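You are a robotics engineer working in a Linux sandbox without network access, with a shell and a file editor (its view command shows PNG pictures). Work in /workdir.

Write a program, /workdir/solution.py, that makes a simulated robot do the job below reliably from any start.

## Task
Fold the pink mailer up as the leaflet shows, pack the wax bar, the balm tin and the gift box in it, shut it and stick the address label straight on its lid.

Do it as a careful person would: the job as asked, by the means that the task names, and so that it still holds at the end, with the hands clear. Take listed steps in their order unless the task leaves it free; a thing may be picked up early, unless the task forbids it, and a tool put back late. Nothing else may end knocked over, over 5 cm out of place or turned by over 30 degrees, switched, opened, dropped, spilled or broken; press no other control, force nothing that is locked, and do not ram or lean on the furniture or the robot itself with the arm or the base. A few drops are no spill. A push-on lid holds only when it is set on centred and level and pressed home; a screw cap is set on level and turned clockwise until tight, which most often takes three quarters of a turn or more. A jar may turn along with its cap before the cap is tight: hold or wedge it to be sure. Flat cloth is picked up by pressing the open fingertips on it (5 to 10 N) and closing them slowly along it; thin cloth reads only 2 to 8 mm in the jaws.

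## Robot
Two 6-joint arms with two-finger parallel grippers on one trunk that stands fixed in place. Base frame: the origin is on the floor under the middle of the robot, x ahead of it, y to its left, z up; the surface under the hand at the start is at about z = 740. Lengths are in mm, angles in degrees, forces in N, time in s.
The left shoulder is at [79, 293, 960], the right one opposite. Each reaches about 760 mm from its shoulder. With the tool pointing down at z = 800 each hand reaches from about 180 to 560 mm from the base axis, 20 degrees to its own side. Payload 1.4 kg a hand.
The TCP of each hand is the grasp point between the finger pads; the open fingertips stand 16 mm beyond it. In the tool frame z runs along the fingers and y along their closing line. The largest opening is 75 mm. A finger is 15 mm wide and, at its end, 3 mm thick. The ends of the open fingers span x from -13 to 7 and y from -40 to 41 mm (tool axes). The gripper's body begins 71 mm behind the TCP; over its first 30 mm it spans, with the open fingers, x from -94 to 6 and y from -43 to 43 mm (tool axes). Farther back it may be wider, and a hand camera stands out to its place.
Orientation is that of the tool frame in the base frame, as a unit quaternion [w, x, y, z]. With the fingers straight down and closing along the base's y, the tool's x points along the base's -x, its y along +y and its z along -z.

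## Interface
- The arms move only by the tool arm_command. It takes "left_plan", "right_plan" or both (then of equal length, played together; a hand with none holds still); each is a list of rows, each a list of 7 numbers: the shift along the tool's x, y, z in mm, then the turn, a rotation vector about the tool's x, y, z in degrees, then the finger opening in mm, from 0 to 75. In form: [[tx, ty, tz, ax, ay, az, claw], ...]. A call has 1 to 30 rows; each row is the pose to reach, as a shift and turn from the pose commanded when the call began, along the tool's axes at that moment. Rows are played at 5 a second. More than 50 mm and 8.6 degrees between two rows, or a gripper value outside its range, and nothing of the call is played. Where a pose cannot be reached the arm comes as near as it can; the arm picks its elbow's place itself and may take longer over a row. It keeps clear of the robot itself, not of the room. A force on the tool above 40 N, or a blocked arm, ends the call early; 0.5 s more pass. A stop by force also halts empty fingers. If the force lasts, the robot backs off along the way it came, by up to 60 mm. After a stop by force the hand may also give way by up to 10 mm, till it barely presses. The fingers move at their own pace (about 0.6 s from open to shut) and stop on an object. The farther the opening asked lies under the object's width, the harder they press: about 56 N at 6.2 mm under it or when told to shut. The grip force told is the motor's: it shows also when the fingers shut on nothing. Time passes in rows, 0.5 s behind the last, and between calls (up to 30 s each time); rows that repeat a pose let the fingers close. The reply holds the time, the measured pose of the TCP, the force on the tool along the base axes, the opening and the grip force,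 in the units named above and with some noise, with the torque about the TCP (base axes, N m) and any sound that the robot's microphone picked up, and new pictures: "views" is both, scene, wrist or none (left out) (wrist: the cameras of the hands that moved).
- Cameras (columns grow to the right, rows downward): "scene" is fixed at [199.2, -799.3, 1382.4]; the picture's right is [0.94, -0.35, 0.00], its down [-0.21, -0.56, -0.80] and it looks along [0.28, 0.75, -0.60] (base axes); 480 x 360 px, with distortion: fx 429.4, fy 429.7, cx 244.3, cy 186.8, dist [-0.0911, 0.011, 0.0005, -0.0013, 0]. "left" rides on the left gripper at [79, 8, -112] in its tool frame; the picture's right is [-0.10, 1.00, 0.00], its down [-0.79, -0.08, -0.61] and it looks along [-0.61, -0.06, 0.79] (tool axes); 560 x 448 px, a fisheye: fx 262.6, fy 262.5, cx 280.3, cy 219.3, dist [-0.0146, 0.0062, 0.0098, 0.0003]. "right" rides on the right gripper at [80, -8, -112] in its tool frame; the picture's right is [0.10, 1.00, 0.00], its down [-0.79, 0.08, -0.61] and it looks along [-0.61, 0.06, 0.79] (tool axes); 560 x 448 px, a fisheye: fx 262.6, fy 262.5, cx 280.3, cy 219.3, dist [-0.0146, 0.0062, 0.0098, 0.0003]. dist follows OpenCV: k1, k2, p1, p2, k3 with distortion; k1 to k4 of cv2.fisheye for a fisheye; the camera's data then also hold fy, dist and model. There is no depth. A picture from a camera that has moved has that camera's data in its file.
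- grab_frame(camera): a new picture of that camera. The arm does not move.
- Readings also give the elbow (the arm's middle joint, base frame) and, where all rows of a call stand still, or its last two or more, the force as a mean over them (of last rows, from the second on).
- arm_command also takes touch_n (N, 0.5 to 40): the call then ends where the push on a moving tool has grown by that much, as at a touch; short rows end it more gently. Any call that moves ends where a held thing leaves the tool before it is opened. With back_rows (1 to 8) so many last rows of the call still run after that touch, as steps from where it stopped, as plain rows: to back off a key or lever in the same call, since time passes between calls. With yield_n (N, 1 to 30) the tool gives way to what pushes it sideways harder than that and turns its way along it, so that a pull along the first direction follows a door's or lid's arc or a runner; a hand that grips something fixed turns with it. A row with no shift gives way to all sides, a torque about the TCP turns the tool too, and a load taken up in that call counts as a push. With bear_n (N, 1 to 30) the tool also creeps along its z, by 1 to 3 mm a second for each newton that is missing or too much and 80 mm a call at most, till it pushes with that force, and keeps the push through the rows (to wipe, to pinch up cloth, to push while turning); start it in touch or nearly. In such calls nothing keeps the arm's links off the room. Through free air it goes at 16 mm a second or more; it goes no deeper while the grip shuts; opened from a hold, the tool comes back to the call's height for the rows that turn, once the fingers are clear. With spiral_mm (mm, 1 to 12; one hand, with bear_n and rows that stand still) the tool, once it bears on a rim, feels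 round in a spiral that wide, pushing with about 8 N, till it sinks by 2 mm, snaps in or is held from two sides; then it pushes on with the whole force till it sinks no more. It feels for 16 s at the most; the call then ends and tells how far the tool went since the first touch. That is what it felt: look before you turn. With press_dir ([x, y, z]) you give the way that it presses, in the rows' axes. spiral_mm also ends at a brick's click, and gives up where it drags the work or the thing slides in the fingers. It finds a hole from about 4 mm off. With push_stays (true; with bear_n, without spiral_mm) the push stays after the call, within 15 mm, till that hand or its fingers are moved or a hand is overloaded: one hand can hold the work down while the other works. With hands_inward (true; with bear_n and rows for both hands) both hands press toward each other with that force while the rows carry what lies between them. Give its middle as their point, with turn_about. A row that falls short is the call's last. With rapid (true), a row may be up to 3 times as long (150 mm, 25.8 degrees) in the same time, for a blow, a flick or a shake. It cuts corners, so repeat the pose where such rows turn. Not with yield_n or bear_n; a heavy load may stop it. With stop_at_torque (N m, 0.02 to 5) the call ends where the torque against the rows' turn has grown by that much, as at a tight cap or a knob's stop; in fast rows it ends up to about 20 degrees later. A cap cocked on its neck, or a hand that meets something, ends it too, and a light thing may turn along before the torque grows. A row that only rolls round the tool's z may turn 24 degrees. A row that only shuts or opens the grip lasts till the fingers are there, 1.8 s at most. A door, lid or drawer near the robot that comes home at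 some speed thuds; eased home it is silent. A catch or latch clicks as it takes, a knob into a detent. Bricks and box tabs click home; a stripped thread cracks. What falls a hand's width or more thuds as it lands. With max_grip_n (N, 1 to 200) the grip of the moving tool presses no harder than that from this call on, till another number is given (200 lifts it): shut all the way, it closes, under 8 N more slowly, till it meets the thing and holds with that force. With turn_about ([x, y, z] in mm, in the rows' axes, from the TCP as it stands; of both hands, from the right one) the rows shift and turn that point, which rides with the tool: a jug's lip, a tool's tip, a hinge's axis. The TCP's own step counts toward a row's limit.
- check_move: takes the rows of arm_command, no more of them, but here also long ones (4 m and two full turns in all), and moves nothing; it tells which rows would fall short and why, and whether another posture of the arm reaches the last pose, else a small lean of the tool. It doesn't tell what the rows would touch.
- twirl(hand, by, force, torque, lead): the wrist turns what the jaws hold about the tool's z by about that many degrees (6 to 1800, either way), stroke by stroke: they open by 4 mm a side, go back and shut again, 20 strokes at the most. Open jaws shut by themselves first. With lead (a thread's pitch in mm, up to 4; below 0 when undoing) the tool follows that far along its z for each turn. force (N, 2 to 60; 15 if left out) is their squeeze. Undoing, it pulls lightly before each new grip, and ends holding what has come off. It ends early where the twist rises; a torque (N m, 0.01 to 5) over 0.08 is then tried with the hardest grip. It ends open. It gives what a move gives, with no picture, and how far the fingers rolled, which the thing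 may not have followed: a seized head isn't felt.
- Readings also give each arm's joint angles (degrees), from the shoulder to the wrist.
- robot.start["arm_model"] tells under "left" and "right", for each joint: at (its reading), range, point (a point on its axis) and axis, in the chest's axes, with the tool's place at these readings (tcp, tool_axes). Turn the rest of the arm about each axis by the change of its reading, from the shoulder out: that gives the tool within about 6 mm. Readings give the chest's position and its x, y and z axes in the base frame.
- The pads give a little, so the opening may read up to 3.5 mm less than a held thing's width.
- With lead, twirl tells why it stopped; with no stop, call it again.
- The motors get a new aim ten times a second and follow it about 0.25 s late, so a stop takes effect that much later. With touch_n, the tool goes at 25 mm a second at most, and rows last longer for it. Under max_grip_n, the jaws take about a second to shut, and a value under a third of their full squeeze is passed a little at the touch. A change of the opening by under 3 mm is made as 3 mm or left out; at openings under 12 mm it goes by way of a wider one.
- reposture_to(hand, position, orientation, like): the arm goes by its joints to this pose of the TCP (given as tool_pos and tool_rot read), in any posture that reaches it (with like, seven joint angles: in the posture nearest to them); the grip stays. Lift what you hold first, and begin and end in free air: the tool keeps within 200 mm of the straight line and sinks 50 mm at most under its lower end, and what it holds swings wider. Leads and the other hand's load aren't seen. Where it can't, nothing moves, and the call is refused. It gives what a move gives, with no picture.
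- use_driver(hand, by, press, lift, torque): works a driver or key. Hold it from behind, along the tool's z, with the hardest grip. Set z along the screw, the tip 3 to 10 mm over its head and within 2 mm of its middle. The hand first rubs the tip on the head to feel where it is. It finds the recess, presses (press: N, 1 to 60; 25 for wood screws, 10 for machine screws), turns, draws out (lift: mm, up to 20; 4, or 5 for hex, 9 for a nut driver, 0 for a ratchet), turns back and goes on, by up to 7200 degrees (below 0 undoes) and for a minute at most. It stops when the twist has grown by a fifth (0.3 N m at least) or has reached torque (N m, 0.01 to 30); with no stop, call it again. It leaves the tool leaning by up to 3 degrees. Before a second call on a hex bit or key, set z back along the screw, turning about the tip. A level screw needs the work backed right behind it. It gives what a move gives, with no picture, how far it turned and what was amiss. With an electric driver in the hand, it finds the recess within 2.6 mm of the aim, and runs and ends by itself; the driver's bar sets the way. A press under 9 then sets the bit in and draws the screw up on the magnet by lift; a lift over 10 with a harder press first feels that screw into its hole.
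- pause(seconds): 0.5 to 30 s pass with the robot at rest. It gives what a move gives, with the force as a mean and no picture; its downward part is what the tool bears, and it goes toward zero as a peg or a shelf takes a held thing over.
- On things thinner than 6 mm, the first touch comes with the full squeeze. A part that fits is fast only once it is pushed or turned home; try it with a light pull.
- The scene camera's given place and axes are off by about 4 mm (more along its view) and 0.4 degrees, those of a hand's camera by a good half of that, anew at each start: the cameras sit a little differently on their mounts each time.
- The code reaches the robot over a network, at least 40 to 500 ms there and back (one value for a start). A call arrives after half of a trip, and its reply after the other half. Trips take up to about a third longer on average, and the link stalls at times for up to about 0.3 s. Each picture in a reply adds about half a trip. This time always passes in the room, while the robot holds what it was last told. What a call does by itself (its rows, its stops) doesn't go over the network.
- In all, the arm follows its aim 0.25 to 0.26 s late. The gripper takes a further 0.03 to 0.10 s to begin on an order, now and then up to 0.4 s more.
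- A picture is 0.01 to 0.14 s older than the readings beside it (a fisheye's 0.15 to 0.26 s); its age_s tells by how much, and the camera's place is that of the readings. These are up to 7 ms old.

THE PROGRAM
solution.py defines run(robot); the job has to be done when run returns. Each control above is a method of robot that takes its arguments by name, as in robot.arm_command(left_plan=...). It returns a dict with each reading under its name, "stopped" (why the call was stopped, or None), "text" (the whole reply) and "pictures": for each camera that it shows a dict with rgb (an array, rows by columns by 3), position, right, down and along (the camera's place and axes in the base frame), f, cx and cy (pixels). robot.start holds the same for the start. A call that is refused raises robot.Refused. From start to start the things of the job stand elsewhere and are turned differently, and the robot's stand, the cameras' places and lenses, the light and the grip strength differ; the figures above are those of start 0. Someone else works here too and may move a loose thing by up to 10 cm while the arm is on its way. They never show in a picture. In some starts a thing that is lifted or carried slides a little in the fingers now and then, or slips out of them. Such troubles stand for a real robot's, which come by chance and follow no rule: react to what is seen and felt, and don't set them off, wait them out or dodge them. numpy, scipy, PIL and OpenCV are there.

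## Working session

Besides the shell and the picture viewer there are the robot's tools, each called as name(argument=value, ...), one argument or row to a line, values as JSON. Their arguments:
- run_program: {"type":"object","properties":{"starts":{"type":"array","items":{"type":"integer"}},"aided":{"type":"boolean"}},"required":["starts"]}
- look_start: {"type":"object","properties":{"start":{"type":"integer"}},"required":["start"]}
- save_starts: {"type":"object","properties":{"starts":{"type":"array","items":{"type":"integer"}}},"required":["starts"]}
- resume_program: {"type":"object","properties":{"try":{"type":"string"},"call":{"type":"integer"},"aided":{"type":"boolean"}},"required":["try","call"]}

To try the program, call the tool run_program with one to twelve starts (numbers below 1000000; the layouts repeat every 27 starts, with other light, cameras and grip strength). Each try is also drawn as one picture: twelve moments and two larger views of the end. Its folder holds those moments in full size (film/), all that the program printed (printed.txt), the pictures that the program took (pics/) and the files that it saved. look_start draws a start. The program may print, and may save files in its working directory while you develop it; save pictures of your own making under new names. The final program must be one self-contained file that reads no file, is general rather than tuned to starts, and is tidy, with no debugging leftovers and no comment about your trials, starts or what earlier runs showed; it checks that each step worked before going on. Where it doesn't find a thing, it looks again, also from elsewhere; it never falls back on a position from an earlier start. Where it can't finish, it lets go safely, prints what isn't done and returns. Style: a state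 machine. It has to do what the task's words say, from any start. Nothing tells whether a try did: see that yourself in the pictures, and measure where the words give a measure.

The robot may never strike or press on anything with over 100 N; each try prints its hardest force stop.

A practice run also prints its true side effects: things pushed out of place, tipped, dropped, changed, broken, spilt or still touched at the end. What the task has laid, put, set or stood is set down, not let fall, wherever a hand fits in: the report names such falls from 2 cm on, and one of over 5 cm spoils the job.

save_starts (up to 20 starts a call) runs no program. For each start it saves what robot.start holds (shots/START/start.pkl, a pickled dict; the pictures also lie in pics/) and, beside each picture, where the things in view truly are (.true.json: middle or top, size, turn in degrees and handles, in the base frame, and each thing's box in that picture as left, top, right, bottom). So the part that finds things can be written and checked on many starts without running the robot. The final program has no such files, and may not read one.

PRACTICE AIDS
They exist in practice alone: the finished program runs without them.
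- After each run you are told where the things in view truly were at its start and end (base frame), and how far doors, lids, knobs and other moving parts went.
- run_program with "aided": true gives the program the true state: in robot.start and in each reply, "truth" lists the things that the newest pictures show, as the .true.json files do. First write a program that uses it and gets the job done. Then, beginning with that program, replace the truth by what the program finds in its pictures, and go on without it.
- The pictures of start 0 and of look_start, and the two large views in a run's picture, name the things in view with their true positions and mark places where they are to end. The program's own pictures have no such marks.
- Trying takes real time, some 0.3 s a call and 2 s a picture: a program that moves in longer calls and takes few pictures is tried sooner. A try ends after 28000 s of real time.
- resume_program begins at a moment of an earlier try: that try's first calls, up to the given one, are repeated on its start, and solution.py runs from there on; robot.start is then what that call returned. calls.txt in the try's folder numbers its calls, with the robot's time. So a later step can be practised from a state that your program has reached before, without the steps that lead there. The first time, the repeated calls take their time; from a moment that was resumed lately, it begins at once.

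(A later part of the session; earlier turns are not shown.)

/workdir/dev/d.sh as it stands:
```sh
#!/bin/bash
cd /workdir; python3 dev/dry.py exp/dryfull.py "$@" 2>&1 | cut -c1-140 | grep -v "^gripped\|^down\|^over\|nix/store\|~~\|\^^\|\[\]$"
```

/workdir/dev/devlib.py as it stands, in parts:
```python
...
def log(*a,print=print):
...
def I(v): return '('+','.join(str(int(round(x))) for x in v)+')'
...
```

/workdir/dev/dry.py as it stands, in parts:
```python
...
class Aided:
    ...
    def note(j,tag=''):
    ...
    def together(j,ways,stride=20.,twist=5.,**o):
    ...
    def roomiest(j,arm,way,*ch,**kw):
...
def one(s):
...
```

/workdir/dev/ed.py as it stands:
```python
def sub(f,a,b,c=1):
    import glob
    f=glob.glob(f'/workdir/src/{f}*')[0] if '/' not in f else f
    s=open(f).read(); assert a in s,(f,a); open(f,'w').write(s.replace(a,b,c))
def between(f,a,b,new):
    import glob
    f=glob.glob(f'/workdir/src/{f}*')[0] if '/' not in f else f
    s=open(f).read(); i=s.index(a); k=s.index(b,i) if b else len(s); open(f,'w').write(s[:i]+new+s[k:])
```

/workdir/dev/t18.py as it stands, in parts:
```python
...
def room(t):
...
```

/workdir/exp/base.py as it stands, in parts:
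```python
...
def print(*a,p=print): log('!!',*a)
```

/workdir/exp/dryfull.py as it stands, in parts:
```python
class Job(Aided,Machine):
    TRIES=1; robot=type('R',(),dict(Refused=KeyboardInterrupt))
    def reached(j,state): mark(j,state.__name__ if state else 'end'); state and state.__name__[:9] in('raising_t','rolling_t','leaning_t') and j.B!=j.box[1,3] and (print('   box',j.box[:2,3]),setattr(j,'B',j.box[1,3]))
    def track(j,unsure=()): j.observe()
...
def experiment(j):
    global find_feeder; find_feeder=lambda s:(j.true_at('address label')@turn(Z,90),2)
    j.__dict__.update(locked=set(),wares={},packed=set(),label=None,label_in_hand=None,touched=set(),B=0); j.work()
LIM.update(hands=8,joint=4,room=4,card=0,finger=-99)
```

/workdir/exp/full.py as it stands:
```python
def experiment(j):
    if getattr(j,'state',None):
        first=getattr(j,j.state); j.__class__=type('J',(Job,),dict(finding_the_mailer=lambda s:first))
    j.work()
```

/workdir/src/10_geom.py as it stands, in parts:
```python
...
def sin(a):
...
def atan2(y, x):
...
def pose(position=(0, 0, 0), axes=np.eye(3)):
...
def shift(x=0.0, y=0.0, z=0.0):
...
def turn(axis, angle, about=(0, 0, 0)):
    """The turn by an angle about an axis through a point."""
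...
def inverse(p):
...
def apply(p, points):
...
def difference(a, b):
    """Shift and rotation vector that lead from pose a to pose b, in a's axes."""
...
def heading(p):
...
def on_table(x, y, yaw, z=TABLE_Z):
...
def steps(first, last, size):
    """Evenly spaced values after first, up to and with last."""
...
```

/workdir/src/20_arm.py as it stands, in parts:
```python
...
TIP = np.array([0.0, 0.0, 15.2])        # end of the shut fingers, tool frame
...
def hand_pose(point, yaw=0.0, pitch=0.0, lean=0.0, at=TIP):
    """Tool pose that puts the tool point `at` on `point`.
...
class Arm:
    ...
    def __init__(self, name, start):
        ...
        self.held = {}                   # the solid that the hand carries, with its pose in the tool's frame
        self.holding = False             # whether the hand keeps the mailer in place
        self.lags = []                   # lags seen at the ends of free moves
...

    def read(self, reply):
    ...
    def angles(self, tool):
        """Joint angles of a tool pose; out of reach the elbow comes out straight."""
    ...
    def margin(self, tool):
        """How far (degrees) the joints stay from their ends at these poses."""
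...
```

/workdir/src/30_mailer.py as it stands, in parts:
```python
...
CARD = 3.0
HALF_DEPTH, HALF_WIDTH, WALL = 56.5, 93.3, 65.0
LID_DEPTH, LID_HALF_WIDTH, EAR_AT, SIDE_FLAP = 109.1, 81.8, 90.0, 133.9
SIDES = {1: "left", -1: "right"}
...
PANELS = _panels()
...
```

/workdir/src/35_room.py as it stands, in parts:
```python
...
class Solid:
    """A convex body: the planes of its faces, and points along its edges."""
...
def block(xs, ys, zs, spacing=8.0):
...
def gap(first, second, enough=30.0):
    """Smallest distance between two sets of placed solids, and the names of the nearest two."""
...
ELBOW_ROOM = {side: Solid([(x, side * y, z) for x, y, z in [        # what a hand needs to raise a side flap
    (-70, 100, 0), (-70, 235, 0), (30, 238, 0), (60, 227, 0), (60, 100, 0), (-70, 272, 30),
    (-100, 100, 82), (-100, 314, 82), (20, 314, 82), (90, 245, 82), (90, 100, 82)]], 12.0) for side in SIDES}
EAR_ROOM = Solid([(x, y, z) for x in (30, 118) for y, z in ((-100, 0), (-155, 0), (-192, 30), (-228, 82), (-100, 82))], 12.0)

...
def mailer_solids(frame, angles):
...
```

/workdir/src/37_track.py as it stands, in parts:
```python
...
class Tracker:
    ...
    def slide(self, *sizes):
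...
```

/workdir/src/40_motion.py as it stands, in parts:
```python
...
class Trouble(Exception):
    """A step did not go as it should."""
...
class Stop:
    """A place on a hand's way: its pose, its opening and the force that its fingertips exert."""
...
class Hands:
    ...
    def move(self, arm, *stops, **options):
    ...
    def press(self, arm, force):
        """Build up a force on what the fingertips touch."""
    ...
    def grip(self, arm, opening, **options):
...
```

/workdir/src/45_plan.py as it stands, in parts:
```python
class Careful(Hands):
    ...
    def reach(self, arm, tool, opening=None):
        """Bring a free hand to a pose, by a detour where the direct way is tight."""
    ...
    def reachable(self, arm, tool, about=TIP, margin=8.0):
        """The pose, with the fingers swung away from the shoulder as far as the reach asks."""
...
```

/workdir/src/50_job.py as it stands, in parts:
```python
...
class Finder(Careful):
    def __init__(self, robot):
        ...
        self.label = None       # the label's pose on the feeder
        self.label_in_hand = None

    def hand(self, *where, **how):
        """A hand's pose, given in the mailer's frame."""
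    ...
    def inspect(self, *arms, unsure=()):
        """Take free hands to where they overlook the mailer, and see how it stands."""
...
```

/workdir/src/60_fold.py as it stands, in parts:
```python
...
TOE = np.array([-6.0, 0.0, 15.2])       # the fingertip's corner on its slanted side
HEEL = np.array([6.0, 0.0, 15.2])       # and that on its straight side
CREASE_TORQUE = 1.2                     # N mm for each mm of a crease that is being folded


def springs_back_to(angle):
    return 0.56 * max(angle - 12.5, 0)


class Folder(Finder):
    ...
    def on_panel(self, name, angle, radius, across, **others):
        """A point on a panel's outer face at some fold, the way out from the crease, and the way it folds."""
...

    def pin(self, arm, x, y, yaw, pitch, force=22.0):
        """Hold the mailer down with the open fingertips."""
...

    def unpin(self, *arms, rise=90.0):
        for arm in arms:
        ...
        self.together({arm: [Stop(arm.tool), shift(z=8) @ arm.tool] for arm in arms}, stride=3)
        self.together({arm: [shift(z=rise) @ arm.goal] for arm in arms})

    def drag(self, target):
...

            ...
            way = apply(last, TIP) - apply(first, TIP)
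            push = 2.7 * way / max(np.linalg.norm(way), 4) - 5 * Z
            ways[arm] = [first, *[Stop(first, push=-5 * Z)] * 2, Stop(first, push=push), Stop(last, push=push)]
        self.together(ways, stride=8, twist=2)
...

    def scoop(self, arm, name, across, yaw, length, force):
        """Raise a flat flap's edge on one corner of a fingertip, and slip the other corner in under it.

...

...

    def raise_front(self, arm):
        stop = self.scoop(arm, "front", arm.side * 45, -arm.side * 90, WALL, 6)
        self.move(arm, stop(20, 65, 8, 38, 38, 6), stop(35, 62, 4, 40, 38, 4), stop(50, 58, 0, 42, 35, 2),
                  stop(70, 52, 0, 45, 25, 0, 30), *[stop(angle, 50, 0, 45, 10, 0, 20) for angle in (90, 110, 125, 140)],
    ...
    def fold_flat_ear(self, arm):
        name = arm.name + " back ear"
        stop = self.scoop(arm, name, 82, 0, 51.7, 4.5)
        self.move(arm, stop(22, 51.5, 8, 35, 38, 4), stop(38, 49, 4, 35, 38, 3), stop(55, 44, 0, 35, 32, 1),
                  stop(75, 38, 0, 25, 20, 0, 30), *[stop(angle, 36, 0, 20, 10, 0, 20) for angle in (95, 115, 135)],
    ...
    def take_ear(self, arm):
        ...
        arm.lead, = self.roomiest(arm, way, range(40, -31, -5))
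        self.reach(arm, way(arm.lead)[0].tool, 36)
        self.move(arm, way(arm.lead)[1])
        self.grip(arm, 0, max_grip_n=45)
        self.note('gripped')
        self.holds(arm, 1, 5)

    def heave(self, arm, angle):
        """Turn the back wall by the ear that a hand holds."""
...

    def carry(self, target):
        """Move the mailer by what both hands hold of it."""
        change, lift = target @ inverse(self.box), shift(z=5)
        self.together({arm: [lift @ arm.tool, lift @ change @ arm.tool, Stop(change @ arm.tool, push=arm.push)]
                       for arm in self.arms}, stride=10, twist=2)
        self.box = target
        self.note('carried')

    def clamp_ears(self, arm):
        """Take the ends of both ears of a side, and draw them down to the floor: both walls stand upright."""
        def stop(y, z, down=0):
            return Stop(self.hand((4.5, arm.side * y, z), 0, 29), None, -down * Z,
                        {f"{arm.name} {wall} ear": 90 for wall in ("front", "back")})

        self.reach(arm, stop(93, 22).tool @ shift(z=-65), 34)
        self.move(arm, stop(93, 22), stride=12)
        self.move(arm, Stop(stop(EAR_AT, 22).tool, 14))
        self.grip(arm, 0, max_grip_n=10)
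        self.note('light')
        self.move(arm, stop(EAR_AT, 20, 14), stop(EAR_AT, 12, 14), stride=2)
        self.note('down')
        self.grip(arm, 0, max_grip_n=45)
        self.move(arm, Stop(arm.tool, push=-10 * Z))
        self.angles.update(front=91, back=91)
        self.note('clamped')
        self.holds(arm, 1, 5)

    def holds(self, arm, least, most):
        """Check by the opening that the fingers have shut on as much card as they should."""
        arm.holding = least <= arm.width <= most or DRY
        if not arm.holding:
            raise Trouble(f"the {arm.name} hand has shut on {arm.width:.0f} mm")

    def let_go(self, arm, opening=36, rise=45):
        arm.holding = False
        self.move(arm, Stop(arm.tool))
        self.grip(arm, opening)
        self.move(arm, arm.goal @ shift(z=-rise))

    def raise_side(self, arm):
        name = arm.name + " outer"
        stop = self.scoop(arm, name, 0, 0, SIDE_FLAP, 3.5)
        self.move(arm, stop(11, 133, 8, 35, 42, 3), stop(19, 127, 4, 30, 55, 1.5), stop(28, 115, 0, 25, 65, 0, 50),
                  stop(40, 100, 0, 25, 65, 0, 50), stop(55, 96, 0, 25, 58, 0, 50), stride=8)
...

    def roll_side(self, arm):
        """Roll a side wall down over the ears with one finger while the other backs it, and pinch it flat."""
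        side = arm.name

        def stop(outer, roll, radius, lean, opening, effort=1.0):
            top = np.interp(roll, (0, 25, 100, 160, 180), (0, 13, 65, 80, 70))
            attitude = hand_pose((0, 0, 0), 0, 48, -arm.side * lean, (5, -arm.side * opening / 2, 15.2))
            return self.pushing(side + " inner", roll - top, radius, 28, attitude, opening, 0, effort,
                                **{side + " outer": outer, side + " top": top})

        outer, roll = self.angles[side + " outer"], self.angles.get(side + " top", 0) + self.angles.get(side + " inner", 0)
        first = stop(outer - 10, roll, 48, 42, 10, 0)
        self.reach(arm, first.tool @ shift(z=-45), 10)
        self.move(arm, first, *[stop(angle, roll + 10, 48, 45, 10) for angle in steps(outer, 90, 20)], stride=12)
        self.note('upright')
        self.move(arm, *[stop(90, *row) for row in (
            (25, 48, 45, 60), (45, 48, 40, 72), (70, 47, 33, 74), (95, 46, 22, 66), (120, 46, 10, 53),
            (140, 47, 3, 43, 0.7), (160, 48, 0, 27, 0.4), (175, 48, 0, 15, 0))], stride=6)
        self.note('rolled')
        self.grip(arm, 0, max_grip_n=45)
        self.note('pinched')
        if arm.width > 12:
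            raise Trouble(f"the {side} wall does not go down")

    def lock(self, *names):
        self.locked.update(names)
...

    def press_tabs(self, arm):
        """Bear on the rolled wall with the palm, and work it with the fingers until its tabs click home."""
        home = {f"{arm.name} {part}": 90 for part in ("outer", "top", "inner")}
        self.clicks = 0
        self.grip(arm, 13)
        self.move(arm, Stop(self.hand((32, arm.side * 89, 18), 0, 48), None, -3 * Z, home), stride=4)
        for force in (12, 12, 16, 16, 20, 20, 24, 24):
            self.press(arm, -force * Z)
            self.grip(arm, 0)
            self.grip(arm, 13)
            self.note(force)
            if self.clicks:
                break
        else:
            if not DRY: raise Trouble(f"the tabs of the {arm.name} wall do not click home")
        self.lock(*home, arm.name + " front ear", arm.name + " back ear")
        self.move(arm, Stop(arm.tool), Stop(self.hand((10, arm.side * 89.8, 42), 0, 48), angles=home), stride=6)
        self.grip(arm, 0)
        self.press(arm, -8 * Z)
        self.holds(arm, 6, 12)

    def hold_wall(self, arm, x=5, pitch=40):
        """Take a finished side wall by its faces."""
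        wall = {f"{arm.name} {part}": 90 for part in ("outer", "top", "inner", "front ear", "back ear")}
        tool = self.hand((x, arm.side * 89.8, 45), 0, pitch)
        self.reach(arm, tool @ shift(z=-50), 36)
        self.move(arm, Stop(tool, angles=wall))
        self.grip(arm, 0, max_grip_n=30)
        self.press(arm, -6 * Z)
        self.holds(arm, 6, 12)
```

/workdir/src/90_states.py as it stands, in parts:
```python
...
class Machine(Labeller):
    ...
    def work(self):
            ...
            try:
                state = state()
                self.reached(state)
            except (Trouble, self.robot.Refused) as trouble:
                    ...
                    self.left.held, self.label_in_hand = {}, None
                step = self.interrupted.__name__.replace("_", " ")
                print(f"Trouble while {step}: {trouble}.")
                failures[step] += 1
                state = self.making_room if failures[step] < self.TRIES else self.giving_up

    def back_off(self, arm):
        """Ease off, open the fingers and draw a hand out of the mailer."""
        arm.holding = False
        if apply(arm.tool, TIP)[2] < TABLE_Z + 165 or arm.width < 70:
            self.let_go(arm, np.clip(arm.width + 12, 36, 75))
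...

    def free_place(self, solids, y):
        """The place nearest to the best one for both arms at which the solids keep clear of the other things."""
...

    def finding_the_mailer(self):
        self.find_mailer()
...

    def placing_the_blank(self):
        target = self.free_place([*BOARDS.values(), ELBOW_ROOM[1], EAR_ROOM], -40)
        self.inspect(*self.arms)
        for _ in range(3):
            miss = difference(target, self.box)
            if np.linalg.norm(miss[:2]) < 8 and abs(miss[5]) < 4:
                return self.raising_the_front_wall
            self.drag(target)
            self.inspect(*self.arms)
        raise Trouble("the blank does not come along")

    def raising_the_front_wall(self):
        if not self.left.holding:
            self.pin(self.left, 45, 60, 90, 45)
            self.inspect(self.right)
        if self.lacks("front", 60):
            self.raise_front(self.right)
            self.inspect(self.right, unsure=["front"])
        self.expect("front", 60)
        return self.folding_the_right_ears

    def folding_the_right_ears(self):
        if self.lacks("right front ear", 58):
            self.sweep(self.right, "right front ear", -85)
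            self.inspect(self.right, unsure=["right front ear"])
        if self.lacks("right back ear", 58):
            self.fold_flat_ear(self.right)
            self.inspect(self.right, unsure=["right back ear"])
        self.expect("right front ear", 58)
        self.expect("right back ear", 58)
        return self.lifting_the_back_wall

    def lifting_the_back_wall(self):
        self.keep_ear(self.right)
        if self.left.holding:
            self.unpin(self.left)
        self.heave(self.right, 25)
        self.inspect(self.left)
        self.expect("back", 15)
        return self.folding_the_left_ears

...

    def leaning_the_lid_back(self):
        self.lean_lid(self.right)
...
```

View /workdir/start0/pics/000_scene.png

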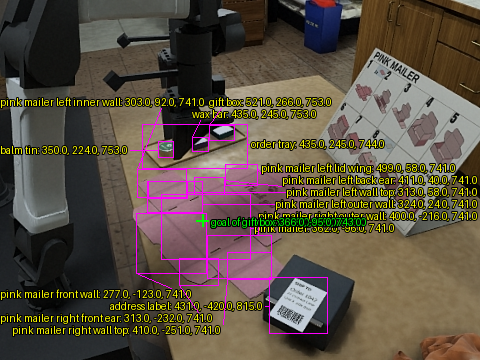

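```bash
cd /workdir && cp -r src /tmp/src_066 && cat > /tmp/e.py <<'EOF'
exec(open('/workdir/dev/ed.py').read())
sub('60','''CREASE_TORQUE =''','''PALM = np.array([6.0, 0.0, -71.0])      # the edge of the hand's body between the fingers
CREASE_TORQUE =''')
sub('60','''HEEL = np.array([6.0, 0.0, 15.2])       # and that on its straight side\n''','')
between('60','    def pin(self','    def unpin','''    def pin(self, arm):
        """Hold the mailer down with the open fingertips."""
        def way(y, yaw, pitch):
            return [Stop(self.hand((42, arm.side * y, CARD + 7 * sin(pitch)), -arm.side * yaw, pitch), 70)]

        stop, = way(*self.roomiest(arm, way, (35, 20), (90, 65, 45), (45, 35, 25, 15, 8)))
        self.reach(arm, self.reachable(arm, shift(z=80) @ stop.tool), stop.opening)
        self.move(arm, stop)
        self.press(arm, -23 * Z)
        arm.holding = "floor"

''')
sub('60','''            arm.holding = False
        self.together({arm: [Stop(arm.tool), shift(z=8)''','''            arm.holding = None
        self.together({arm: [Stop(arm.tool), shift(z=8)''')
sub('60','''{arm: [shift(z=rise) @ arm.goal] for arm in arms}''','''{arm: [self.reachable(arm, shift(z=rise) @ arm.goal)] for arm in arms}''')
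sub('60','''            push = 2.7 * way / max(np.linalg.norm(way), 4) - 5 * Z
            ways[arm] = [first, *[Stop(first, push=-5 * Z)] * 2,''','''            push = 3.7 * way / max(np.linalg.norm(way), 4) - 7 * Z
            ways[arm] = [first, *[Stop(first, push=-7 * Z)] * 2,''')
between('60','    def scoop(self','    def raise_front','''    def slide(self, arm, target):
        """Move the blank by its raised front wall."""
        wall = self.angles["front"]

        def way(pitch):
            upright = hand_pose((-HALF_DEPTH, arm.side * 30, 45), -arm.side * 90, pitch)
            return [Stop(box @ turn(Y, wall - 90, PANELS["front"][1]) @ upright, 36, angles={"front": wall})
                    for box in (self.box,)]

        grasp = way(*self.roomiest(arm, way, (30, 20, 40)))[0]
        self.reach(arm, grasp.tool @ shift(z=-45), 36)
        self.move(arm, grasp)
        self.grip(arm, 0, max_grip_n=45)
        self.holds(arm, "front", 1, 5)
        self.carry(target)
        self.let_go(arm)

    def scoop(self, arm, name, across, yaw, length, force):
        """Raise a flat flap's edge on one corner of a fingertip, and slip the other corner in under it.

        Gives the function for further stops of this finger under the flap.
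        """
        side = np.sign(np.cross(Z, PANELS[name][2]) @ turn(Z, yaw)[:3, 1])
        force, table = force * (1 + 0.1 * self.attempt), 0.0

        def stop(angle, radius, twist, pitch, lean, edgewise=0.0, opening=60, effort=1.0, down=0.0):
            attitude = hand_pose((0, 0, table), yaw + side * twist, pitch, -side * lean, TOE + side * opening / 2 * Y)
            result = self.pushing(name, angle, radius, across, attitude, opening, edgewise * force, effort)
            result.push -= down * Z
            return result

        def toe():
            """How far the corner is beyond the flap's edge, and how high."""
            edge, out, _ = self.on_panel(name, 0, length, across)
            return np.array([out, Z]) @ (apply(arm.tool, TOE + side * 30 * Y) - edge)

        def keep_edge():
            self.note(('toe', *toe().round(1).tolist()))
            if toe()[0] < -8 and not DRY:
                self.move(arm, Stop(shift(z=10) @ arm.tool))
                raise Trouble(f"the finger has slid over the {name}")

        beside = stop(0, length + 8, -8, 0, 6)
        self.reach(arm, self.reachable(arm, shift(z=40) @ beside.tool), beside.opening)
        self.move(arm, beside, stride=15)
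        self.press(arm, -5 * Z)
        keep_edge()
        table = np.clip(toe()[1], -3, 3) * (not DRY)
        self.move(arm, *[stop(0, length - 1, -8, 0, 6, edgewise, down=down) for edgewise, down in (
            (0.3, 5), (0.6, 5), (0.8, 4.5), (1, 4), (1, 3), (1, 2), (1, 2))], stride=3)
        keep_edge()
        lift = atan2(7.5, length)
        self.move(arm, stop(0.7 * lift, length, -8, 25, 6, 1), stop(lift, length, -8, 35, 35, 1),
                  stop(lift, length, 8, 35, 35, 1), stride=4, twist=4)
        keep_edge()
        return stop

''')
sub('60','''WALL, 6)
        self.move(arm, stop(20, 65, 8, 38, 38, 6), stop(35, 62, 4, 40, 38, 4), stop(50, 58, 0, 42, 35, 2),''','''WALL, 7)
        self.move(arm, stop(20, 65, 8, 38, 38, 0.9), stop(35, 62, 4, 40, 38, 0.6), stop(50, 58, 0, 42, 35, 0.3),''')
sub('60','''51.7, 4.5)
        self.move(arm, stop(22, 51.5, 8, 35, 38, 4), stop(38, 49, 4, 35, 38, 3), stop(55, 44, 0, 35, 32, 1),''','''51.7, 5.5)
        self.move(arm, stop(22, 51.5, 8, 35, 38, 0.8), stop(38, 49, 4, 35, 38, 0.55), stop(55, 44, 0, 35, 32, 0.2),''')
sub('60','''SIDE_FLAP, 3.5)
        self.move(arm, stop(11, 133, 8, 35, 42, 3), stop(19, 127, 4, 30, 55, 1.5),''','''SIDE_FLAP, 4.2)
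        self.move(arm, stop(11, 133, 8, 35, 42, 0.8), stop(19, 127, 4, 30, 55, 0.4),''')
sub('60','''        self.reach(arm, way(arm.lead)[0].tool, 36)''','''        self.reach(arm, way(arm.lead)[0].tool, 36)''')
sub('60','''        self.note('gripped')
        self.holds(arm, 1, 5)''','''        self.note('gripped')
        self.holds(arm, "ear", 1, 5)''')
between('60','    def carry(self','    def raise_side','''    def carry(self, target):
        """Move the mailer by what the hands hold of it."""
        change, lift = target @ inverse(self.box), shift(z=5)
        self.together({arm: [lift @ arm.tool, lift @ change @ arm.tool, Stop(change @ arm.tool, push=arm.push)]
                       for arm in self.arms if arm.holding}, stride=10, twist=2)
        self.box = target
        self.note('carried')

    def on_ears(self, arm, y, z, down=0.0):
        return Stop(self.hand((9, arm.side * y, z), 0, 33), None, -down * Z,
                    {f"{arm.name} {wall} ear": 90 for wall in ("front", "back")})

    def take_ears(self, arm):
        """Take the ends of both ears of a side, so lightly that they can turn between the fingers."""
        self.reach(arm, self.on_ears(arm, 93, 21).tool @ shift(z=-65), 34)
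        self.move(arm, self.on_ears(arm, 93, 21), stride=12)
        self.move(arm, Stop(self.on_ears(arm, EAR_AT, 21).tool, 14))
        self.grip(arm, 0, max_grip_n=12)
        self.note('light')
        self.holds(arm, "ears", 1, 6)

    def draw_ears_down(self, arm):
        """With the ears on the floor, the front and back walls stand upright."""
        self.move(arm, self.on_ears(arm, EAR_AT, 5, 20), stride=2)
        self.note('down')
        self.move(arm, Stop(arm.tool, push=-11 * Z))
        self.angles.update(front=91, back=91)
        self.holds(arm, "ears", 1, 6)

    def holds(self, arm, part, least, most):
        """Check by the opening that the fingers have shut on as much card as they should."""
        arm.holding = part if least <= arm.width <= most or DRY else None
        if not arm.holding:
            raise Trouble(f"the {arm.name} hand has shut on {arm.width:.0f} mm")

    def let_go(self, arm, opening=36, rise=45):
        if arm.holding == "floor":
            return self.unpin(arm)
        arm.holding = None
        self.move(arm, Stop(arm.tool))
        arm.contact = TIP
        self.grip(arm, opening)
        self.move(arm, self.reachable(arm, arm.goal @ shift(z=-rise)))

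''')
between('60','    def roll_side(self','    def lock(self','''    def roll_side(self, arm):
        """Roll a side wall down over the ears with one finger while the other backs it."""
        side = arm.name

        def stop(outer, roll):
            top = np.interp(roll, (0, 25, 100, 160), (0, 13, 65, 80))
            radius, lean, opening, effort = [np.interp(roll, ROLLING[0], values) for values in ROLLING[1:]]
            attitude = hand_pose((0, 0, 0), 0, 48, -arm.side * min(lean + 0.6 * (90 - outer), 45),
                                 (5, -arm.side * opening / 2, 15.2))
            return self.pushing(side + " inner", roll - top, radius, 28, attitude, opening, 0, effort * (roll > rolled),
                                **{side + " outer": outer, side + " top": top})

        raised, rolled = self.angles[side + " outer"], min(self.rolled(arm), 110)
        first = stop(raised - 10, 0.8 * rolled)
        self.reach(arm, first.tool @ shift(z=-45), first.opening)
        self.move(arm, first, *[stop(outer, rolled + 10) for outer in steps(raised, 90, 20)], stride=12)
        self.note('upright')
        self.move(arm, *[stop(90, roll) for roll in ROLLING[0] if roll > rolled + 12], stride=6)
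        self.note('rolled')

    def rolled(self, arm):
        return max(sum(self.angles.get(f"{arm.name} {part}", 0) for part in ("top", "inner")), 0)

''')
sub('60','''

def springs_back_to''','''ROLLING = np.transpose([                # a side wall's roll; the finger's radius and lean, the opening, the effort
    (10, 48, 45, 10, 1), (25, 48, 45, 60, 1), (45, 48, 40, 72, 1), (70, 47, 33, 74, 1),
    (95, 46, 22, 66, 1), (120, 46, 10, 53, 1), (142, 47, 2, 42, 0.6)])


def springs_back_to''')
between('60','    def press_tabs(self','    def hold_wall','''    def press_tabs(self, arm):
        """Square the rolled wall's top with the palm, pinch the wall flat and press it till its tabs click home."""
        home = {f"{arm.name} {part}": 90 for part in ("outer", "top", "inner")}

        def astride(opening):
            return Stop(self.hand((34, arm.side * (95 - opening / 2), 20), 0, 50), opening, -3 * Z, home)

        self.clicks, arm.contact = 0, PALM
        self.move(arm, astride(38), stride=4)
        self.note('astride')
        self.press(arm, -24 * Z)
        self.note('squared')
        self.press(arm, -3 * Z)
        self.move(arm, astride(12), stride=2)
        for force in (12, 20, 26, 26, 30):
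            self.grip(arm, 0, max_grip_n=45)
            self.note('pinched')
            if arm.width > 12:
                raise Trouble(f"the {arm.name} wall does not go down")
            self.grip(arm, 16)
            self.press(arm, -force * Z)
            self.note(force)
            if self.clicks:
                break
            self.press(arm, -3 * Z)
        else:
            if not DRY: raise Trouble(f"the tabs of the {arm.name} wall do not click home")
        self.lock(*home, arm.name + " front ear", arm.name + " back ear")
        self.move(arm, Stop(arm.tool), Stop(self.hand((10, arm.side * 89.8, 36), 0, 48), angles=home), stride=6)
        arm.contact = TIP
        self.grip(arm, 0)
        self.press(arm, -8 * Z)
        self.holds(arm, "wall", 6, 12)

''')
sub('60','''        self.holds(arm, 6, 12)''','''        self.holds(arm, "wall", 6, 12)''')
sub('20','''        self.holding = False             # whether the hand keeps the mailer in place''','''        self.holding = None              # the part by which the hand keeps the mailer in place''')
sub('50','''        self.label_in_hand = None
''','''        self.label_in_hand = None
        self.attempt = 0        # how often the present step has failed
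''')
sub('90','''            try:
                state = state()''','''            try:
                self.attempt = failures[state]
                state = state()''')
sub('90','''                step = self.interrupted.__name__.replace("_", " ")
                print(f"Trouble while {step}: {trouble}.")
                failures[step] += 1
                state = self.making_room if failures[step] < self.TRIES''','''                print(f"Trouble while {self.interrupted.__name__.replace('_', ' ')}: {trouble}.")
                failures[self.interrupted] += 1
                state = self.making_room if failures[self.interrupted] < self.TRIES''')
sub('90','''        arm.holding = False
        if apply''','''        arm.holding = None
        if apply''')
between('90','    def free_place','    def finding_the_mailer','''    def better_place(self, rooms, hands=(), yaws=(0,), nearest=395):
        """A place at which the mailer and the rooms round it are clear and the hands' poses in reach, or None if it is at one."""
        solids = {**mailer_solids(pose(), self.angles), **{i: (room, pose()) for i, room in enumerate(rooms)}}
        places = np.array([self.box] + [on_table(x, y, yaw) for x in range(nearest, 445, 15)
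                                        for y in range(-170, 120, 8) for yaw in yaws])
        leeway = [gap({name: (solid, place @ at) for name, (solid, at) in solids.items()}, self.things, 18)[0]
                  for place in places]
        for arm, tool in hands:
            leeway = np.minimum(leeway, arm.margin(places @ tool))
        x, y = places[:, :2, 3].T
        cost = (2 * np.abs(x - 410 - 0.3 * np.maximum(-40 - y, 0)) + np.abs(y + 10) - 30 * np.array(leeway)
                + 6 * np.abs([heading(place) for place in places]))
        best = places[np.argmin(cost)]
        log('   place', I([*best[:2, 3], heading(best)]), I([leeway[0], leeway[np.argmin(cost)], cost[0] - cost.min()]))
        return best if cost[0] > cost.min() + 60 + 120 * (leeway[0] > 8) * bool(hands) else None

    def centre_mailer(self, room):
        if (target := self.better_place([room])) is not None:
            self.carry(target)

    def make_way(self, arm, rooms, *edges):
        """Bring the blank to where a hand can get at these edges of it, and pin it with the other hand."""
        other = self.other(arm)
        if arm.holding:
            self.let_go(arm)
            self.inspect(*self.arms)
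        hands = [(arm, hand_pose((x, arm.side * y, 0), 0, 0, -arm.side * 6)) for x, y in edges]
        target = self.better_place(rooms, hands, (0, arm.side * 8, arm.side * 16), 380)
        if target is not None:
            if other.holding:
                self.let_go(other)
            self.slide(self.right, target)
            self.inspect(*self.arms)
        self.keep_pinned(other)

    def keep_pinned(self, arm):
        if not arm.holding:
            self.pin(arm)
            self.inspect(self.other(arm))

    def ensure(self, arm, name, least, fold, *how):
        """Make a fold unless it is there, and check it."""
        if self.lacks(name, least):
            fold(arm, *how)
            self.inspect(arm, unsure=[name])
        self.expect(name, least)

''')
between('90','    def placing_the_blank','    def leaning_the_lid_back','''    def placing_the_blank(self):
        self.inspect(*self.arms)
        target = self.better_place([ELBOW_ROOM[1], EAR_ROOM[-1]], [(self.right, hand_pose((76, -120, 0), 0, 0, 6))])
        for _ in range(3):
            miss = difference(self.box if target is None else target, self.box)
            if np.linalg.norm(miss[:2]) < 12 and abs(miss[5]) < 7:
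                return self.raising_the_front_wall
            self.drag(target)
            self.inspect(*self.arms)
        raise Trouble("the blank does not come along")

    def raising_the_front_wall(self):
        self.keep_pinned(self.left)
        self.ensure(self.right, "front", 60, self.raise_front)
        return self.folding_the_right_ears

    def fold_ears(self, arm, *rooms):
        self.make_way(arm, [EAR_ROOM[arm.side], *rooms], (76, 120))
        self.ensure(arm, arm.name + " front ear", 58, self.sweep, arm.name + " front ear", -85)
        self.ensure(arm, arm.name + " back ear", 58, self.fold_flat_ear)

    def folding_the_right_ears(self):
        self.fold_ears(self.right)
        return self.folding_the_left_ears

    def folding_the_left_ears(self):
        self.fold_ears(self.left)
        return self.raising_the_left_side

    def raising_the_left_side(self):
        self.make_way(self.left, [ELBOW_ROOM[1]], (-6, 205))
        self.ensure(self.left, "left outer", 22, self.raise_side)
        return self.raising_the_right_side

    def raising_the_right_side(self):
        self.make_way(self.right, [ELBOW_ROOM[-1]], (-6, 205))
        self.ensure(self.right, "right outer", 22, self.raise_side)
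        return self.raising_the_back_wall

    def raising_the_back_wall(self):
        """The hands take turns at the back ears; each turns the wall as far as its wrist goes."""
        arm = self.left if self.right.holding else self.right
        other = self.other(arm)
        if not arm.holding:
            self.take_ear(arm)
        if other.holding == "ear":
            self.centre_mailer(block((-70, 70), (-235, 235), (50, 110)))
        if other.holding:
            self.let_go(other)
            self.inspect(other)
        self.heave(arm, min(arm.lead + 54, 88))
        self.inspect(other, unsure=["back"])
        self.expect("back", min(arm.lead + 54, 88) - 15)
        return self.standing_the_walls_upright if arm is self.left and arm.lead >= 25 else self.raising_the_back_wall

    def standing_the_walls_upright(self):
        if not self.left.holding:
            return self.raising_the_back_wall
        if self.lacks("front", 80):
            self.right_front(self.right)
        self.take_ears(self.right)
        self.let_go(self.left)
        self.draw_ears_down(self.right)
        self.inspect(self.left, unsure=["front", "back", "left outer"])
        return self.rolling_the_left_wall

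    def rolling_the_left_wall(self):
        if not self.right.holding and not self.left.holding:
            return self.raising_the_back_wall
        if "left inner" not in self.locked:
            if self.lacks("back", 86) or self.lacks("front", 86):
                self.right.holding = None
                raise Trouble("the walls do not stand upright")
            self.roll_side(self.left)
            self.press_tabs(self.left)
        if self.right.holding:
            self.let_go(self.right)
        self.inspect(self.right, unsure=["right outer"])
        return self.rolling_the_right_wall

    def rolling_the_right_wall(self):
        if "right inner" not in self.locked:
            if self.attempt or self.lacks("back", 86) or self.lacks("front", 86):
                self.take_ears(self.right)
                self.grip(self.left, 16)
                self.draw_ears_down(self.right)
                self.grip(self.left, 0)
                self.let_go(self.right)
                self.inspect(self.right, unsure=["right outer"])
            self.roll_side(self.right)
            self.press_tabs(self.right)
        if self.right.holding:
            self.centre_mailer(block((-70, 100), (-200, 200), (50, 110)))
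            self.let_go(self.right, rise=100)
        self.lock("front", "back")
        self.inspect(self.right)
        return self.leaning_the_lid_back

''')
sub('35','''EAR_ROOM = Solid([(x, y, z) for x in (30, 118) for y, z in ((-100, 0), (-155, 0), (-192, 30), (-228, 82), (-100, 82))], 12.0)''','''EAR_ROOM = {side: Solid([(x, side * y, z) for x in (30, 118) for y, z in [     # and to raise a back ear
    (100, 0), (155, 0), (192, 30), (228, 82), (100, 82)]], 12.0) for side in SIDES}''')
EOF
python3 /tmp/e.py; grep -n "holding\|self.holds(" src/70* src/8* ; cat dev/dry.py; python3 dev/build.py exp/full.py; time dev/d.sh 0
```

```text
src/80_close.py:109:        arm.holding = True
# dry.py exp.py [x y yaw]...: kinematic run with clearances
exec(open('/workdir/dev/lib.py').read())
class Aided:
    reply={}; clicks=0
    def observe(j,*a,**k): j.note('seen '+k.get('tag',''))
    def note(j,tag=''):
        w=j.worst
        old=j.__dict__.setdefault('told',set()); new={(k,round(v[0]/2),*v[1:-1]):f'{k} {v[0]:.0f} '+'/'.join(map(str,v[1:])) for k,v in w.items() if v[0]<LIM[k]}
        if set(new)-old: print(f'{str(tag):16s}','; '.join(t for k,t in new.items() if k not in old))
        old|=set(new)
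        j.worst={}
    def check(j,angles=(),tag=''):
        S={a:arm_solids(a,a.goal,a.opening) for a in j.arms}; M=mailer_solids(j.box,j.angles)
        def up(k,v):
            if v[0]<j.worst.get(k,(99,))[0]: j.worst[k]=(*v,tag)
        up('hands',gap(*S.values()))
        for a,s in S.items():
            n=a.name[0]; q=a.wanted; e=np.r_[np.minimum(q-a.limits[:,0],a.limits[:,1]-q),q[2]-a.crook-14]; up('joint',(e.min(),n,e.argmin()))
            up('room',(*gap({k:v for k,v in s.items() if 'tip' not in k},{**PLATFORM,**TABLE,**j.things}),n))
            up('card',(*gap({k:v for k,v in s.items() if 'tip' not in k and 'finger' not in k},M),n))
            up('finger',(*gap({k:v for k,v in s.items() if 'tip' in k or 'finger' in k},{k:v for k,v in M.items() if k not in angles and k not in j.touch.get(a,()) and v[1][2,2]<.999}),n))
    def together(j,ways,stride=20.,twist=5.,**o):
        for i,stops in enumerate(zip(*ways.values())):
            stops=[s if isinstance(s,Stop) else Stop(s) for s in stops]; st=[(a.goal,a.opening) for a in ways]; a0=dict(j.angles); an={k:v for s in stops for k,v in s.angles.items()}
            for a,s in zip(ways,stops): j.touch[a]=list(s.angles)
            n=max(max(np.linalg.norm(d[:3])/20,np.linalg.norm(d[3:])/10,1) for (g,_),s in zip(st,stops) for d in [difference(g,s.tool)])
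            for p in steps(0,1,1/n):
                for a,s,(g,w) in zip(ways,stops,st):
                    a.q=a.wanted=a.motor_angles(between(g,s.tool,p)); a.width=a.opening=w if s.opening is None else w+(s.opening-w)*p; a.push=np.array(s.push,float)
                for k,v in an.items(): j.angles[k]=a0.get(k,0)+(v-a0.get(k,0))*p
                j.check(an,f'{i}')
    def drive(j,plans,openings=None,pushes=None,**o):
        for a,w in (openings or {}).items(): a.width=a.opening=np.atleast_1d(w)[-1]
        for i in range(max([len(r) for r in plans.values()],default=0))[::-3][::-1]:
            for a,r in plans.items(): a.q=a.wanted=r[i]; j.touch[a]=()
            j.check(tag='swing')
    def roomiest(j,arm,way,*ch,**kw):
        try: b=super().roomiest(arm,way,*ch,**kw)
        except Trouble:
            for c in list(itertools.product(*ch))[:3]: print('   ',c,why(j,arm,way(*c)))
            raise
        w=why(j,arm,way(*b)); nm=way.__qualname__.split('.')[1]
        if (w and w[0][0]<8) or (nm!='reach' and b!=tuple(c[0] for c in ch)): print('   ',nm,b,w)
        return b
    def true_at(j,name): return on_table(*{'wax bar':(500,320,-90,744),'balm tin':(410,315,0,744),'gift box':(600,325,0,744),'address label':(439,-390,-100,815)}[name])
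    def look(j,a): pass
    def call(j,*a,**k): return dict(text='',stopped=None)
    def reposture(j,a,t): a.q=a.wanted=a.motor_angles(t)
def mark(j,n): j.note('mark '+n); loads(dumps({k:v for k,v in j.__dict__.items() if k in('things','wares')}))
def show(j,tag='',pic=None): j.note(tag)
Arm.learn_friction=lambda *a:None
LIM=dict(hands=15,joint=8,room=10,card=8,finger=3); VERB=0; DRY=1; log=lambda *a:None
exec(open(sys.argv[1]).read())
lay=pickle.load(open('/workdir/dev/layouts.pkl','rb'))
def one(s):
    import io,contextlib; o=io.StringIO()
    with contextlib.redirect_stdout(o):
        print('=====',s); T=lay[s]; g=lambda n,z=740:on_table(*T[n]['centre'][:2],T[n]['yaw']+90,z)
        n,st,truth,ang=pickle.load(open('/workdir/runs/018_start13/state_cal.pkl','rb')); st=load_state(pickle.dumps(st))
        j=Job.__new__(Job); j.__dict__.update(st); j.left,j.right=j.arms; j.box=g('pink mailer'); j.worst={}; j.touch={}; j.things={}; j.angles={}
        tray=g('order tray',744) if 'order tray' in T else on_table(j.box[0,3]+70,j.box[1,3]+340,0,744)
        j.TRUE={'wax bar':tray@turn(Z,90),'balm tin':tray@shift(-88),'gift box':tray@shift(88),'address label':g('address label',815)@turn(Z,-90)}
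        for a in j.arms: a.strain*=0
        try: experiment(j); j.note('end')
        except Trouble as e: print('TROUBLE',e)
    return o.getvalue()
Aided.true_at=lambda j,n:j.TRUE[n]
import multiprocessing as mp
with mp.get_context('fork').Pool() as p: print(''.join(p.map(one,[int(x) for x in sys.argv[2:]] or [13])))
multiprocessing.pool.RemoteTraceback: 
"""
Traceback (most recent call last):
  File "/workdir/dev/dry.py", line 64, in one
    try: experiment(j); j.note('end')
  File "<string>", line 17, in experiment
  File "<string>", line 2037, in work
  File "<string>", line 2143, in placing_the_blank
  File "<string>", line 2095, in better_place
NameError: name 'I' is not defined
"""

The above exception was the direct cause of the following exception:

Traceback (most recent call last):
  File "/workdir/dev/dry.py", line 69, in <module>
    with mp.get_context('fork').Pool() as p: print(''.join(p.map(one,[int(x) for x in sys.argv[2:]] or [13])))
NameError: name 'I' is not defined
real	0m3.719s
user	0m3.130s
sys	0m0.428s
```

```bash
cd /workdir && cat > /tmp/e.py <<'EOF'
exec(open('/workdir/dev/ed.py').read())
between('90','    def better_place','    def make_way','''    def best_place(self, rooms, hands=(), yaws=(0,), nearest=395):
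        """The handiest place that keeps the mailer and the rooms round it clear, and the hands' poses in reach.

        Also tells whether the present place will do as well.
        """
        solids = {**mailer_solids(pose(), self.angles), **{i: (room, pose()) for i, room in enumerate(rooms)}}
        places = np.array([on_table(x, y, yaw) for x in range(nearest, 445, 15) for y in range(-170, 120, 8)
                           for yaw in yaws] + [self.box])
        leeway = np.array([gap({name: (solid, place @ at) for name, (solid, at) in solids.items()}, self.things, 18)[0]
                           for place in places])
        for arm, tool in hands:
            leeway = np.minimum(leeway, arm.margin(places @ tool) + 4)
        x, y = places[:, :2, 3].T
        best = np.argmin((2 * np.abs(x - 410 - 0.3 * np.maximum(-40 - y, 0)) + np.abs(y + 10) - 30 * leeway
                          + 6 * np.abs([heading(place) for place in places]))[:-1])
        log('   place', np.r_[places[best, :2, 3], heading(places[best]), leeway[[-1, best]]].round())
        return places[best], leeway[-1] > min(leeway[best], 12) - 3

    def centre_mailer(self, room):
        target, _ = self.best_place([room])
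        if np.abs(difference(self.box, target) * (1, 1, 0, 0, 0, 4)).max() > 12:
            self.carry(target)

''')
sub('90','''        target = self.better_place(rooms, hands, (0, arm.side * 8, arm.side * 16), 380)
        if target is not None:''','''        target, will_do = self.best_place(rooms, hands, (0, arm.side * 8, arm.side * 16), 380)
        if not will_do:''')
sub('90','''target = self.better_place([ELBOW''','''target, _ = self.best_place([ELBOW''')
sub('90','''self.box if target is None else target, self.box''','''target, self.box''')
sub('80','arm.holding = True','arm.holding = "floor"')
sub('/workdir/dev/dry.py','log=lambda *a:None',"log=lambda *a:'place' in a[0] and print(*a)")
sub('/workdir/exp/dryfull.py',"""; state and state.__name__[:9] in('raising_t','rolling_t','leaning_t') and j.B!=j.box[1,3] and (print('   box',j.box[:2,3]),setattr(j,'B',j.box[1,3]))""","""; state and state.__name__==STOP and 1/0
    def slide(j,a,t): print('   SLIDE'); super().slide(a,t)""")
sub('/workdir/exp/dryfull.py',"; j.work()","\n    with suppress(ZeroDivisionError): j.work()")
open('/workdir/exp/dryfull.py','a').write("import os; STOP=os.environ.get('STOP')\n")
EOF
python3 /tmp/e.py; python3 dev/build.py exp/full.py; time STOP=leaning_the_lid_back dev/d.sh 0 17
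```

```text
===== 0
   place [425. -90.   0.   0.  -0.]
   place [440. -74.   0.  -0.  11.]
   SLIDE
   place [440. -74.   8. -10.  13.]
   SLIDE
   place [ 380. -106.    0.   -4.    5.]
   SLIDE
   place [410. -10.   0. -22.  18.]
   SLIDE
    take_ear (0,) [(3, 'finger 1', 'o plate', 1), (10, 'plate', 'o wrist motor', 0)]
heaved           card -0 camera/front/r/10
   place [410. -10.   0.  18.  18.]
astride          card -1 plate/left top/l/0
astride          card -1 plate/right top/r/0
   place [410. -10.   0.  18.  18.]
===== 17
   place [395.  46.   0. -10.  10.]
   place [395.  62.   0.  10.  17.]
   place [410. -10.   0.  18.  18.]
   place [410. -10.   0.  11.  18.]
   place [410.  94.   0.   6.  18.]
   SLIDE
    take_ear (-15,) [(3, 'finger 1', 'o knuckles', 1), (10, 'finger 1', 'o plate', 0)]
heaved           card -10 camera/front/r/7
   place [410.  62.   0.  18.  18.]
carried          card -7 camera/front/r/0
astride          card -1 plate/left top/l/0
astride          card -1 plate/right top/r/0
   place [410.  38.   0.  18.  18.]

real	0m26.389s
user	0m49.121s
sys	0m0.411s
```

```bash
cd /workdir && cat > /tmp/e.py <<'EOF'
exec(open('/workdir/dev/ed.py').read())
between('90','        solids = {**mailer_solids(pose()','        for arm, tool in hands','''        boards = mailer_solids(pose(), self.angles)

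        def clearance(place):
            least = gap({name: (board, place @ at) for name, (board, at) in boards.items()}, self.things, 10)[0] + 8
            return gap({i: (room, place) for i, room in enumerate(rooms)}, self.things, least)[0]

        places = np.array([on_table(x, y, yaw) for x in range(nearest, 430, 15) for y in range(-170, 120, 8)
                           for yaw in yaws] + [self.box])
        leeway = np.array([clearance(place) for place in places])
''')
sub('90','min(leeway[best], 12) - 3','min(leeway[best], 10) - 4')
between('60','    def heave(self','    def carry(self','''    def heave(self, arm):
        """Turn the back wall by the ear that a hand holds, as far as the hand has room."""
        stops = [self.on_ear(arm, arm.lead, wall, None, 7) for wall in steps(self.angles.get("back", 0), 88, 3)]
        stops[1:] = itertools.takewhile(lambda stop: self.leeway(arm, [stop]) > 4, stops[1:])
        self.move(arm, *stops, twist=4)
        self.angles.update(stops[-1].angles)
        self.note(('heaved', self.angles["back"]))
        return self.angles["back"]

''')
between('90','        self.heave(arm, min(arm.lead','    def standing_the','''        angle = self.heave(arm)
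        self.inspect(other, unsure=["back"])
        self.expect("back", angle - 15)
        if angle < 20:
            raise Trouble("the back wall does not come up")
        return self.standing_the_walls_upright if arm is self.left and angle > 78 else self.raising_the_back_wall

''')
sub('/workdir/dev/dry.py',"        w=j.worst\n","        w=j.worst\n        if isinstance(tag,tuple) and tag[0]=='heaved': print('   heaved',round(tag[1]))\n")
EOF
python3 /tmp/e.py; python3 dev/build.py exp/full.py; time STOP=leaning_the_lid_back dev/d.sh 0 1 2 3 4 5 6 7 8 9 10 11 12 13 14 15 16 17 18 19 | grep -v "^astride" | sed -E 's/ +/ /g; s/\. /,/g; s/\.\]/]/; s/ place //' | tr -d '\n' | sed 's/=====/\n/g'
```

```text
 0[425,-90,0,0,2][410,-74,0,2,11] SLIDE[425,-74,8,14,18][425,-98,0,-9,5] SLIDE[410,-10,0,-35,18] SLIDE take_ear (0,) [(3, 'finger 1', 'o plate', 1), (10, 'plate', 'o wrist motor', 0)] heaved 47[410,-10,0,18,18] heaved 88[410,-10,0,18,18]
 1[410,-58,0,-10,14][410,-26,0,18,18][410,-26,0,18,18][425,-66,0,14,18][410,14,0,-21,18] SLIDE take_ear (-5,) [(3, 'finger 1', 'o knuckles', 1), (10, 'plate', 'o wrist motor', 0)] heaved 41[410,-10,0,18,18] heaved 88[410,-10,0,18,18]
 2[ 425,-106,0,2,8][425,-74,0,8,18][410,-74,0,-10,17] SLIDE[ 425,-106,8,-7,14] SLIDE[410,-10,0,-34,18] SLIDE take_ear (0,) [(3, 'finger 1', 'o plate', 1), (10, 'plate', 'o wrist motor', 0)] heaved 47[410,-10,0,18,18] heaved 88[410,-10,0,18,18]
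 3[ 425,-106,0,12,16][425,-66,0,18,18][410,-66,0,-10,18] SLIDE[ 425,-114,0,-5,18] SLIDE[410,-10,0,-28,18] SLIDE take_ear (0,) [(3, 'finger 1', 'o plate', 1), (10, 'plate', 'o wrist motor', 0)] heaved 47[410,-10,0,18,18] heaved 88[410,-10,0,18,18]
 4[ 425,-146,0,14,12]('toe', -0.3, 7.5) joint 1 r/2/1[ 425,-114,0,15,18][ 380,-114,0,-10,18] SLIDE[ 425,-162,0,-6,18] SLIDE[410,-26,0,-11,18] SLIDE take_ear (0,) [(3, 'finger 1', 'o plate', 1), (10, 'plate', 'o wrist motor', 0)] heaved 47[410,-10,0,18,18] heaved 88[410,-10,0,18,18]
 5[ 425,-106,0,18,18][410,-66,0,18,18][410,-66,0,-10,18] SLIDE[ 425,-106,0,2,18] SLIDE[410,-50,0,-1,18] SLIDE take_ear (0,) [(3, 'finger 1', 'o plate', 1), (9, 'plate', 'o wrist motor', 0)] heaved 47[410,-10,0,18,18] heaved 88[410,-10,0,18,18]
 6 reach (0, 0, 0) [(-3, 'joint', 5, 5)]seen joint 2 r/5/swing[ 425,-154,0,18,16]('toe', -0.3, 7.5) joint 1 r/2/1[ 425,-114,0,18,18][ 380,-114,0,-10,18] SLIDE[ 425,-154,8,-5,18] SLIDE[410,-26,0,-32,18] SLIDEcarried hands -3 tip -1/plate/1 take_ear (0,) [(3, 'finger 1', 'o plate', 1), (10, 'plate', 'o wrist motor', 0)] heaved 47[410,-10,0,18,18] heaved 88[410,-10,0,18,18]
 7[425,-98,0,-10,18][410,-50,0,18,18][410,-50,0,-10,18] SLIDE[425,-98,0,-6,18] SLIDE[410,-10,0,8,18] take_ear (0,) [(9, 'finger 1', 'o knuckles', 1), (10, 'plate', 'o wrist motor', 0)] heaved 47[410,-10,0,18,18] heaved 88[410,-10,0,18,18]
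 8[410,-18,0,11,18][410,-10,0,18,18][410,-10,0,18,18][410,-18,0,18,18][410,62,0,-25,18] SLIDE take_ear (-10,) [(3, 'finger 1', 'o knuckles', 1), (11, 'finger 1', 'o plate', 0)] heaved 32[410,-10,0,18,18] heaved 88upright room 3 plate/feeder/r/0[410,-10,0,18,18]
 9[410,54,0,6,8][410,78,0,8,18][410,62,0,13,18][380,46,16,8,16][410,94,-16,-30,18] SLIDE take_ear (-5,) [(3, 'finger 1', 'o knuckles', 1)] heaved 41[410,78,0,18,18] heaved 88[410,46,0,18,18]
 10[ 425,-106,0,12,17][425,-66,0,18,18][410,-66,0,-10,18] SLIDE[ 425,-114,0,-4,18] SLIDE[410,-10,0,-32,18] SLIDE take_ear (0,) [(3, 'finger 1', 'o plate', 1), (10, 'plate', 'o wrist motor', 0)] heaved 47[410,-10,0,18,18] heaved 88[410,-10,0,18,18]
 11[410,-50,0,7,8][410,-18,0,8,18][410,-18,0,18,18][410,-66,0,12,18][410,6,0,-11,18] SLIDE take_ear (-5,) [(3, 'finger 1', 'o knuckles', 1), (9, 'plate', 'o wrist motor', 0)] heaved 41[410,-10,0,18,18] heaved 88[410,-10,0,18,18]
 12[ 410,-130,0,18,18]('toe', -0.3, 7.5) joint -1 r/2/1[425,-82,0,18,18][395,-82,0,-10,18] SLIDE[ 425,-130,0,-5,18] SLIDE[410,-10,0,-23,18] SLIDE take_ear (0,) [(3, 'finger 1', 'o plate', 1), (10, 'plate', 'o wrist motor', 0)] heaved 47[410,-10,0,18,18] heaved 88[410,-10,0,18,18]
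 13[410,-34,0,18,18][410,-10,0,18,18][410,-10,0,18,18][410,-34,0,18,18][410,14,0,-8,18] SLIDE take_ear (-5,) [(3, 'finger 1', 'o knuckles', 1), (10, 'plate', 'o wrist motor', 0)] heaved 41[410,-10,0,18,18] heaved 88[410,-10,0,18,18]
 14[425,-26,0,17,18] (140, 0) [(-15, 'camera', 'platform', 0)] (140, 15) [(-15, 'camera', 'platform', 0)] (120, 0) [(-9, 'camera', 'platform', 0)]Trouble while placing the blank: there is no room for the left hand.Not done: placing the blank, and the steps after it.
 15[425,-2,0,-3,11][410,6,0,16,18][410,-2,0,18,18][410,-10,0,11,13][410,94,0,-30,18] SLIDE take_ear (-15,) [(3, 'finger 1', 'o knuckles', 1), (10, 'finger 1', 'o plate', 0)] heaved 26[410,14,0,18,18]carried card -4 camera/right inner/r/2 heaved 85[410,-10,0,18,18]
 16[410,-34,0,-10,18][410,-10,0,18,18][410,-10,0,18,18][410,-34,0,18,18][410,-10,0,18,18] take_ear (0,) [(3, 'finger 1', 'o plate', 1), (10, 'plate', 'o wrist motor', 0)] heaved 47[410,-10,0,18,18] heaved 88[410,-10,0,18,18]
 17[395,46,0,-10,10][410,70,0,10,18][410,-10,0,18,18][410,-10,0,11,18][410,94,0,6,18] SLIDE take_ear (-15,) [(3, 'finger 1', 'o knuckles', 1), (10, 'finger 1', 'o plate', 0)] heaved 26[410,62,0,18,18] heaved 85[410,38,0,18,18]
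 18[ 425,-106,0,16,18][425,-66,0,18,18][410,-66,0,-10,18] SLIDE[ 425,-106,0,-3,18] SLIDE[410,-10,0,-6,18] SLIDE take_ear (0,) [(3, 'finger 1', 'o plate', 1), (10, 'plate', 'o wrist motor', 0)] heaved 47[410,-10,0,18,18] heaved 88[410,-10,0,18,18]
 19[410,-10,0,6,18][410,-10,0,18,18][410,-10,0,18,18][410,-10,0,18,18][410,46,0,-11,18] SLIDE take_ear (-5,) [(3, 'finger 1', 'o knuckles', 1), (6, 'joint', 6, 0)] reach (0, 0, 0) [(6, 'joint', 6, 15), (11, 'plate', 'o wrist motor', 14)] heaved 41[410,-10,0,18,18] heaved 88[410,-10,0,18,18]
real	3m12.313s
user	6m13.910s
sys	0m0.384s
```

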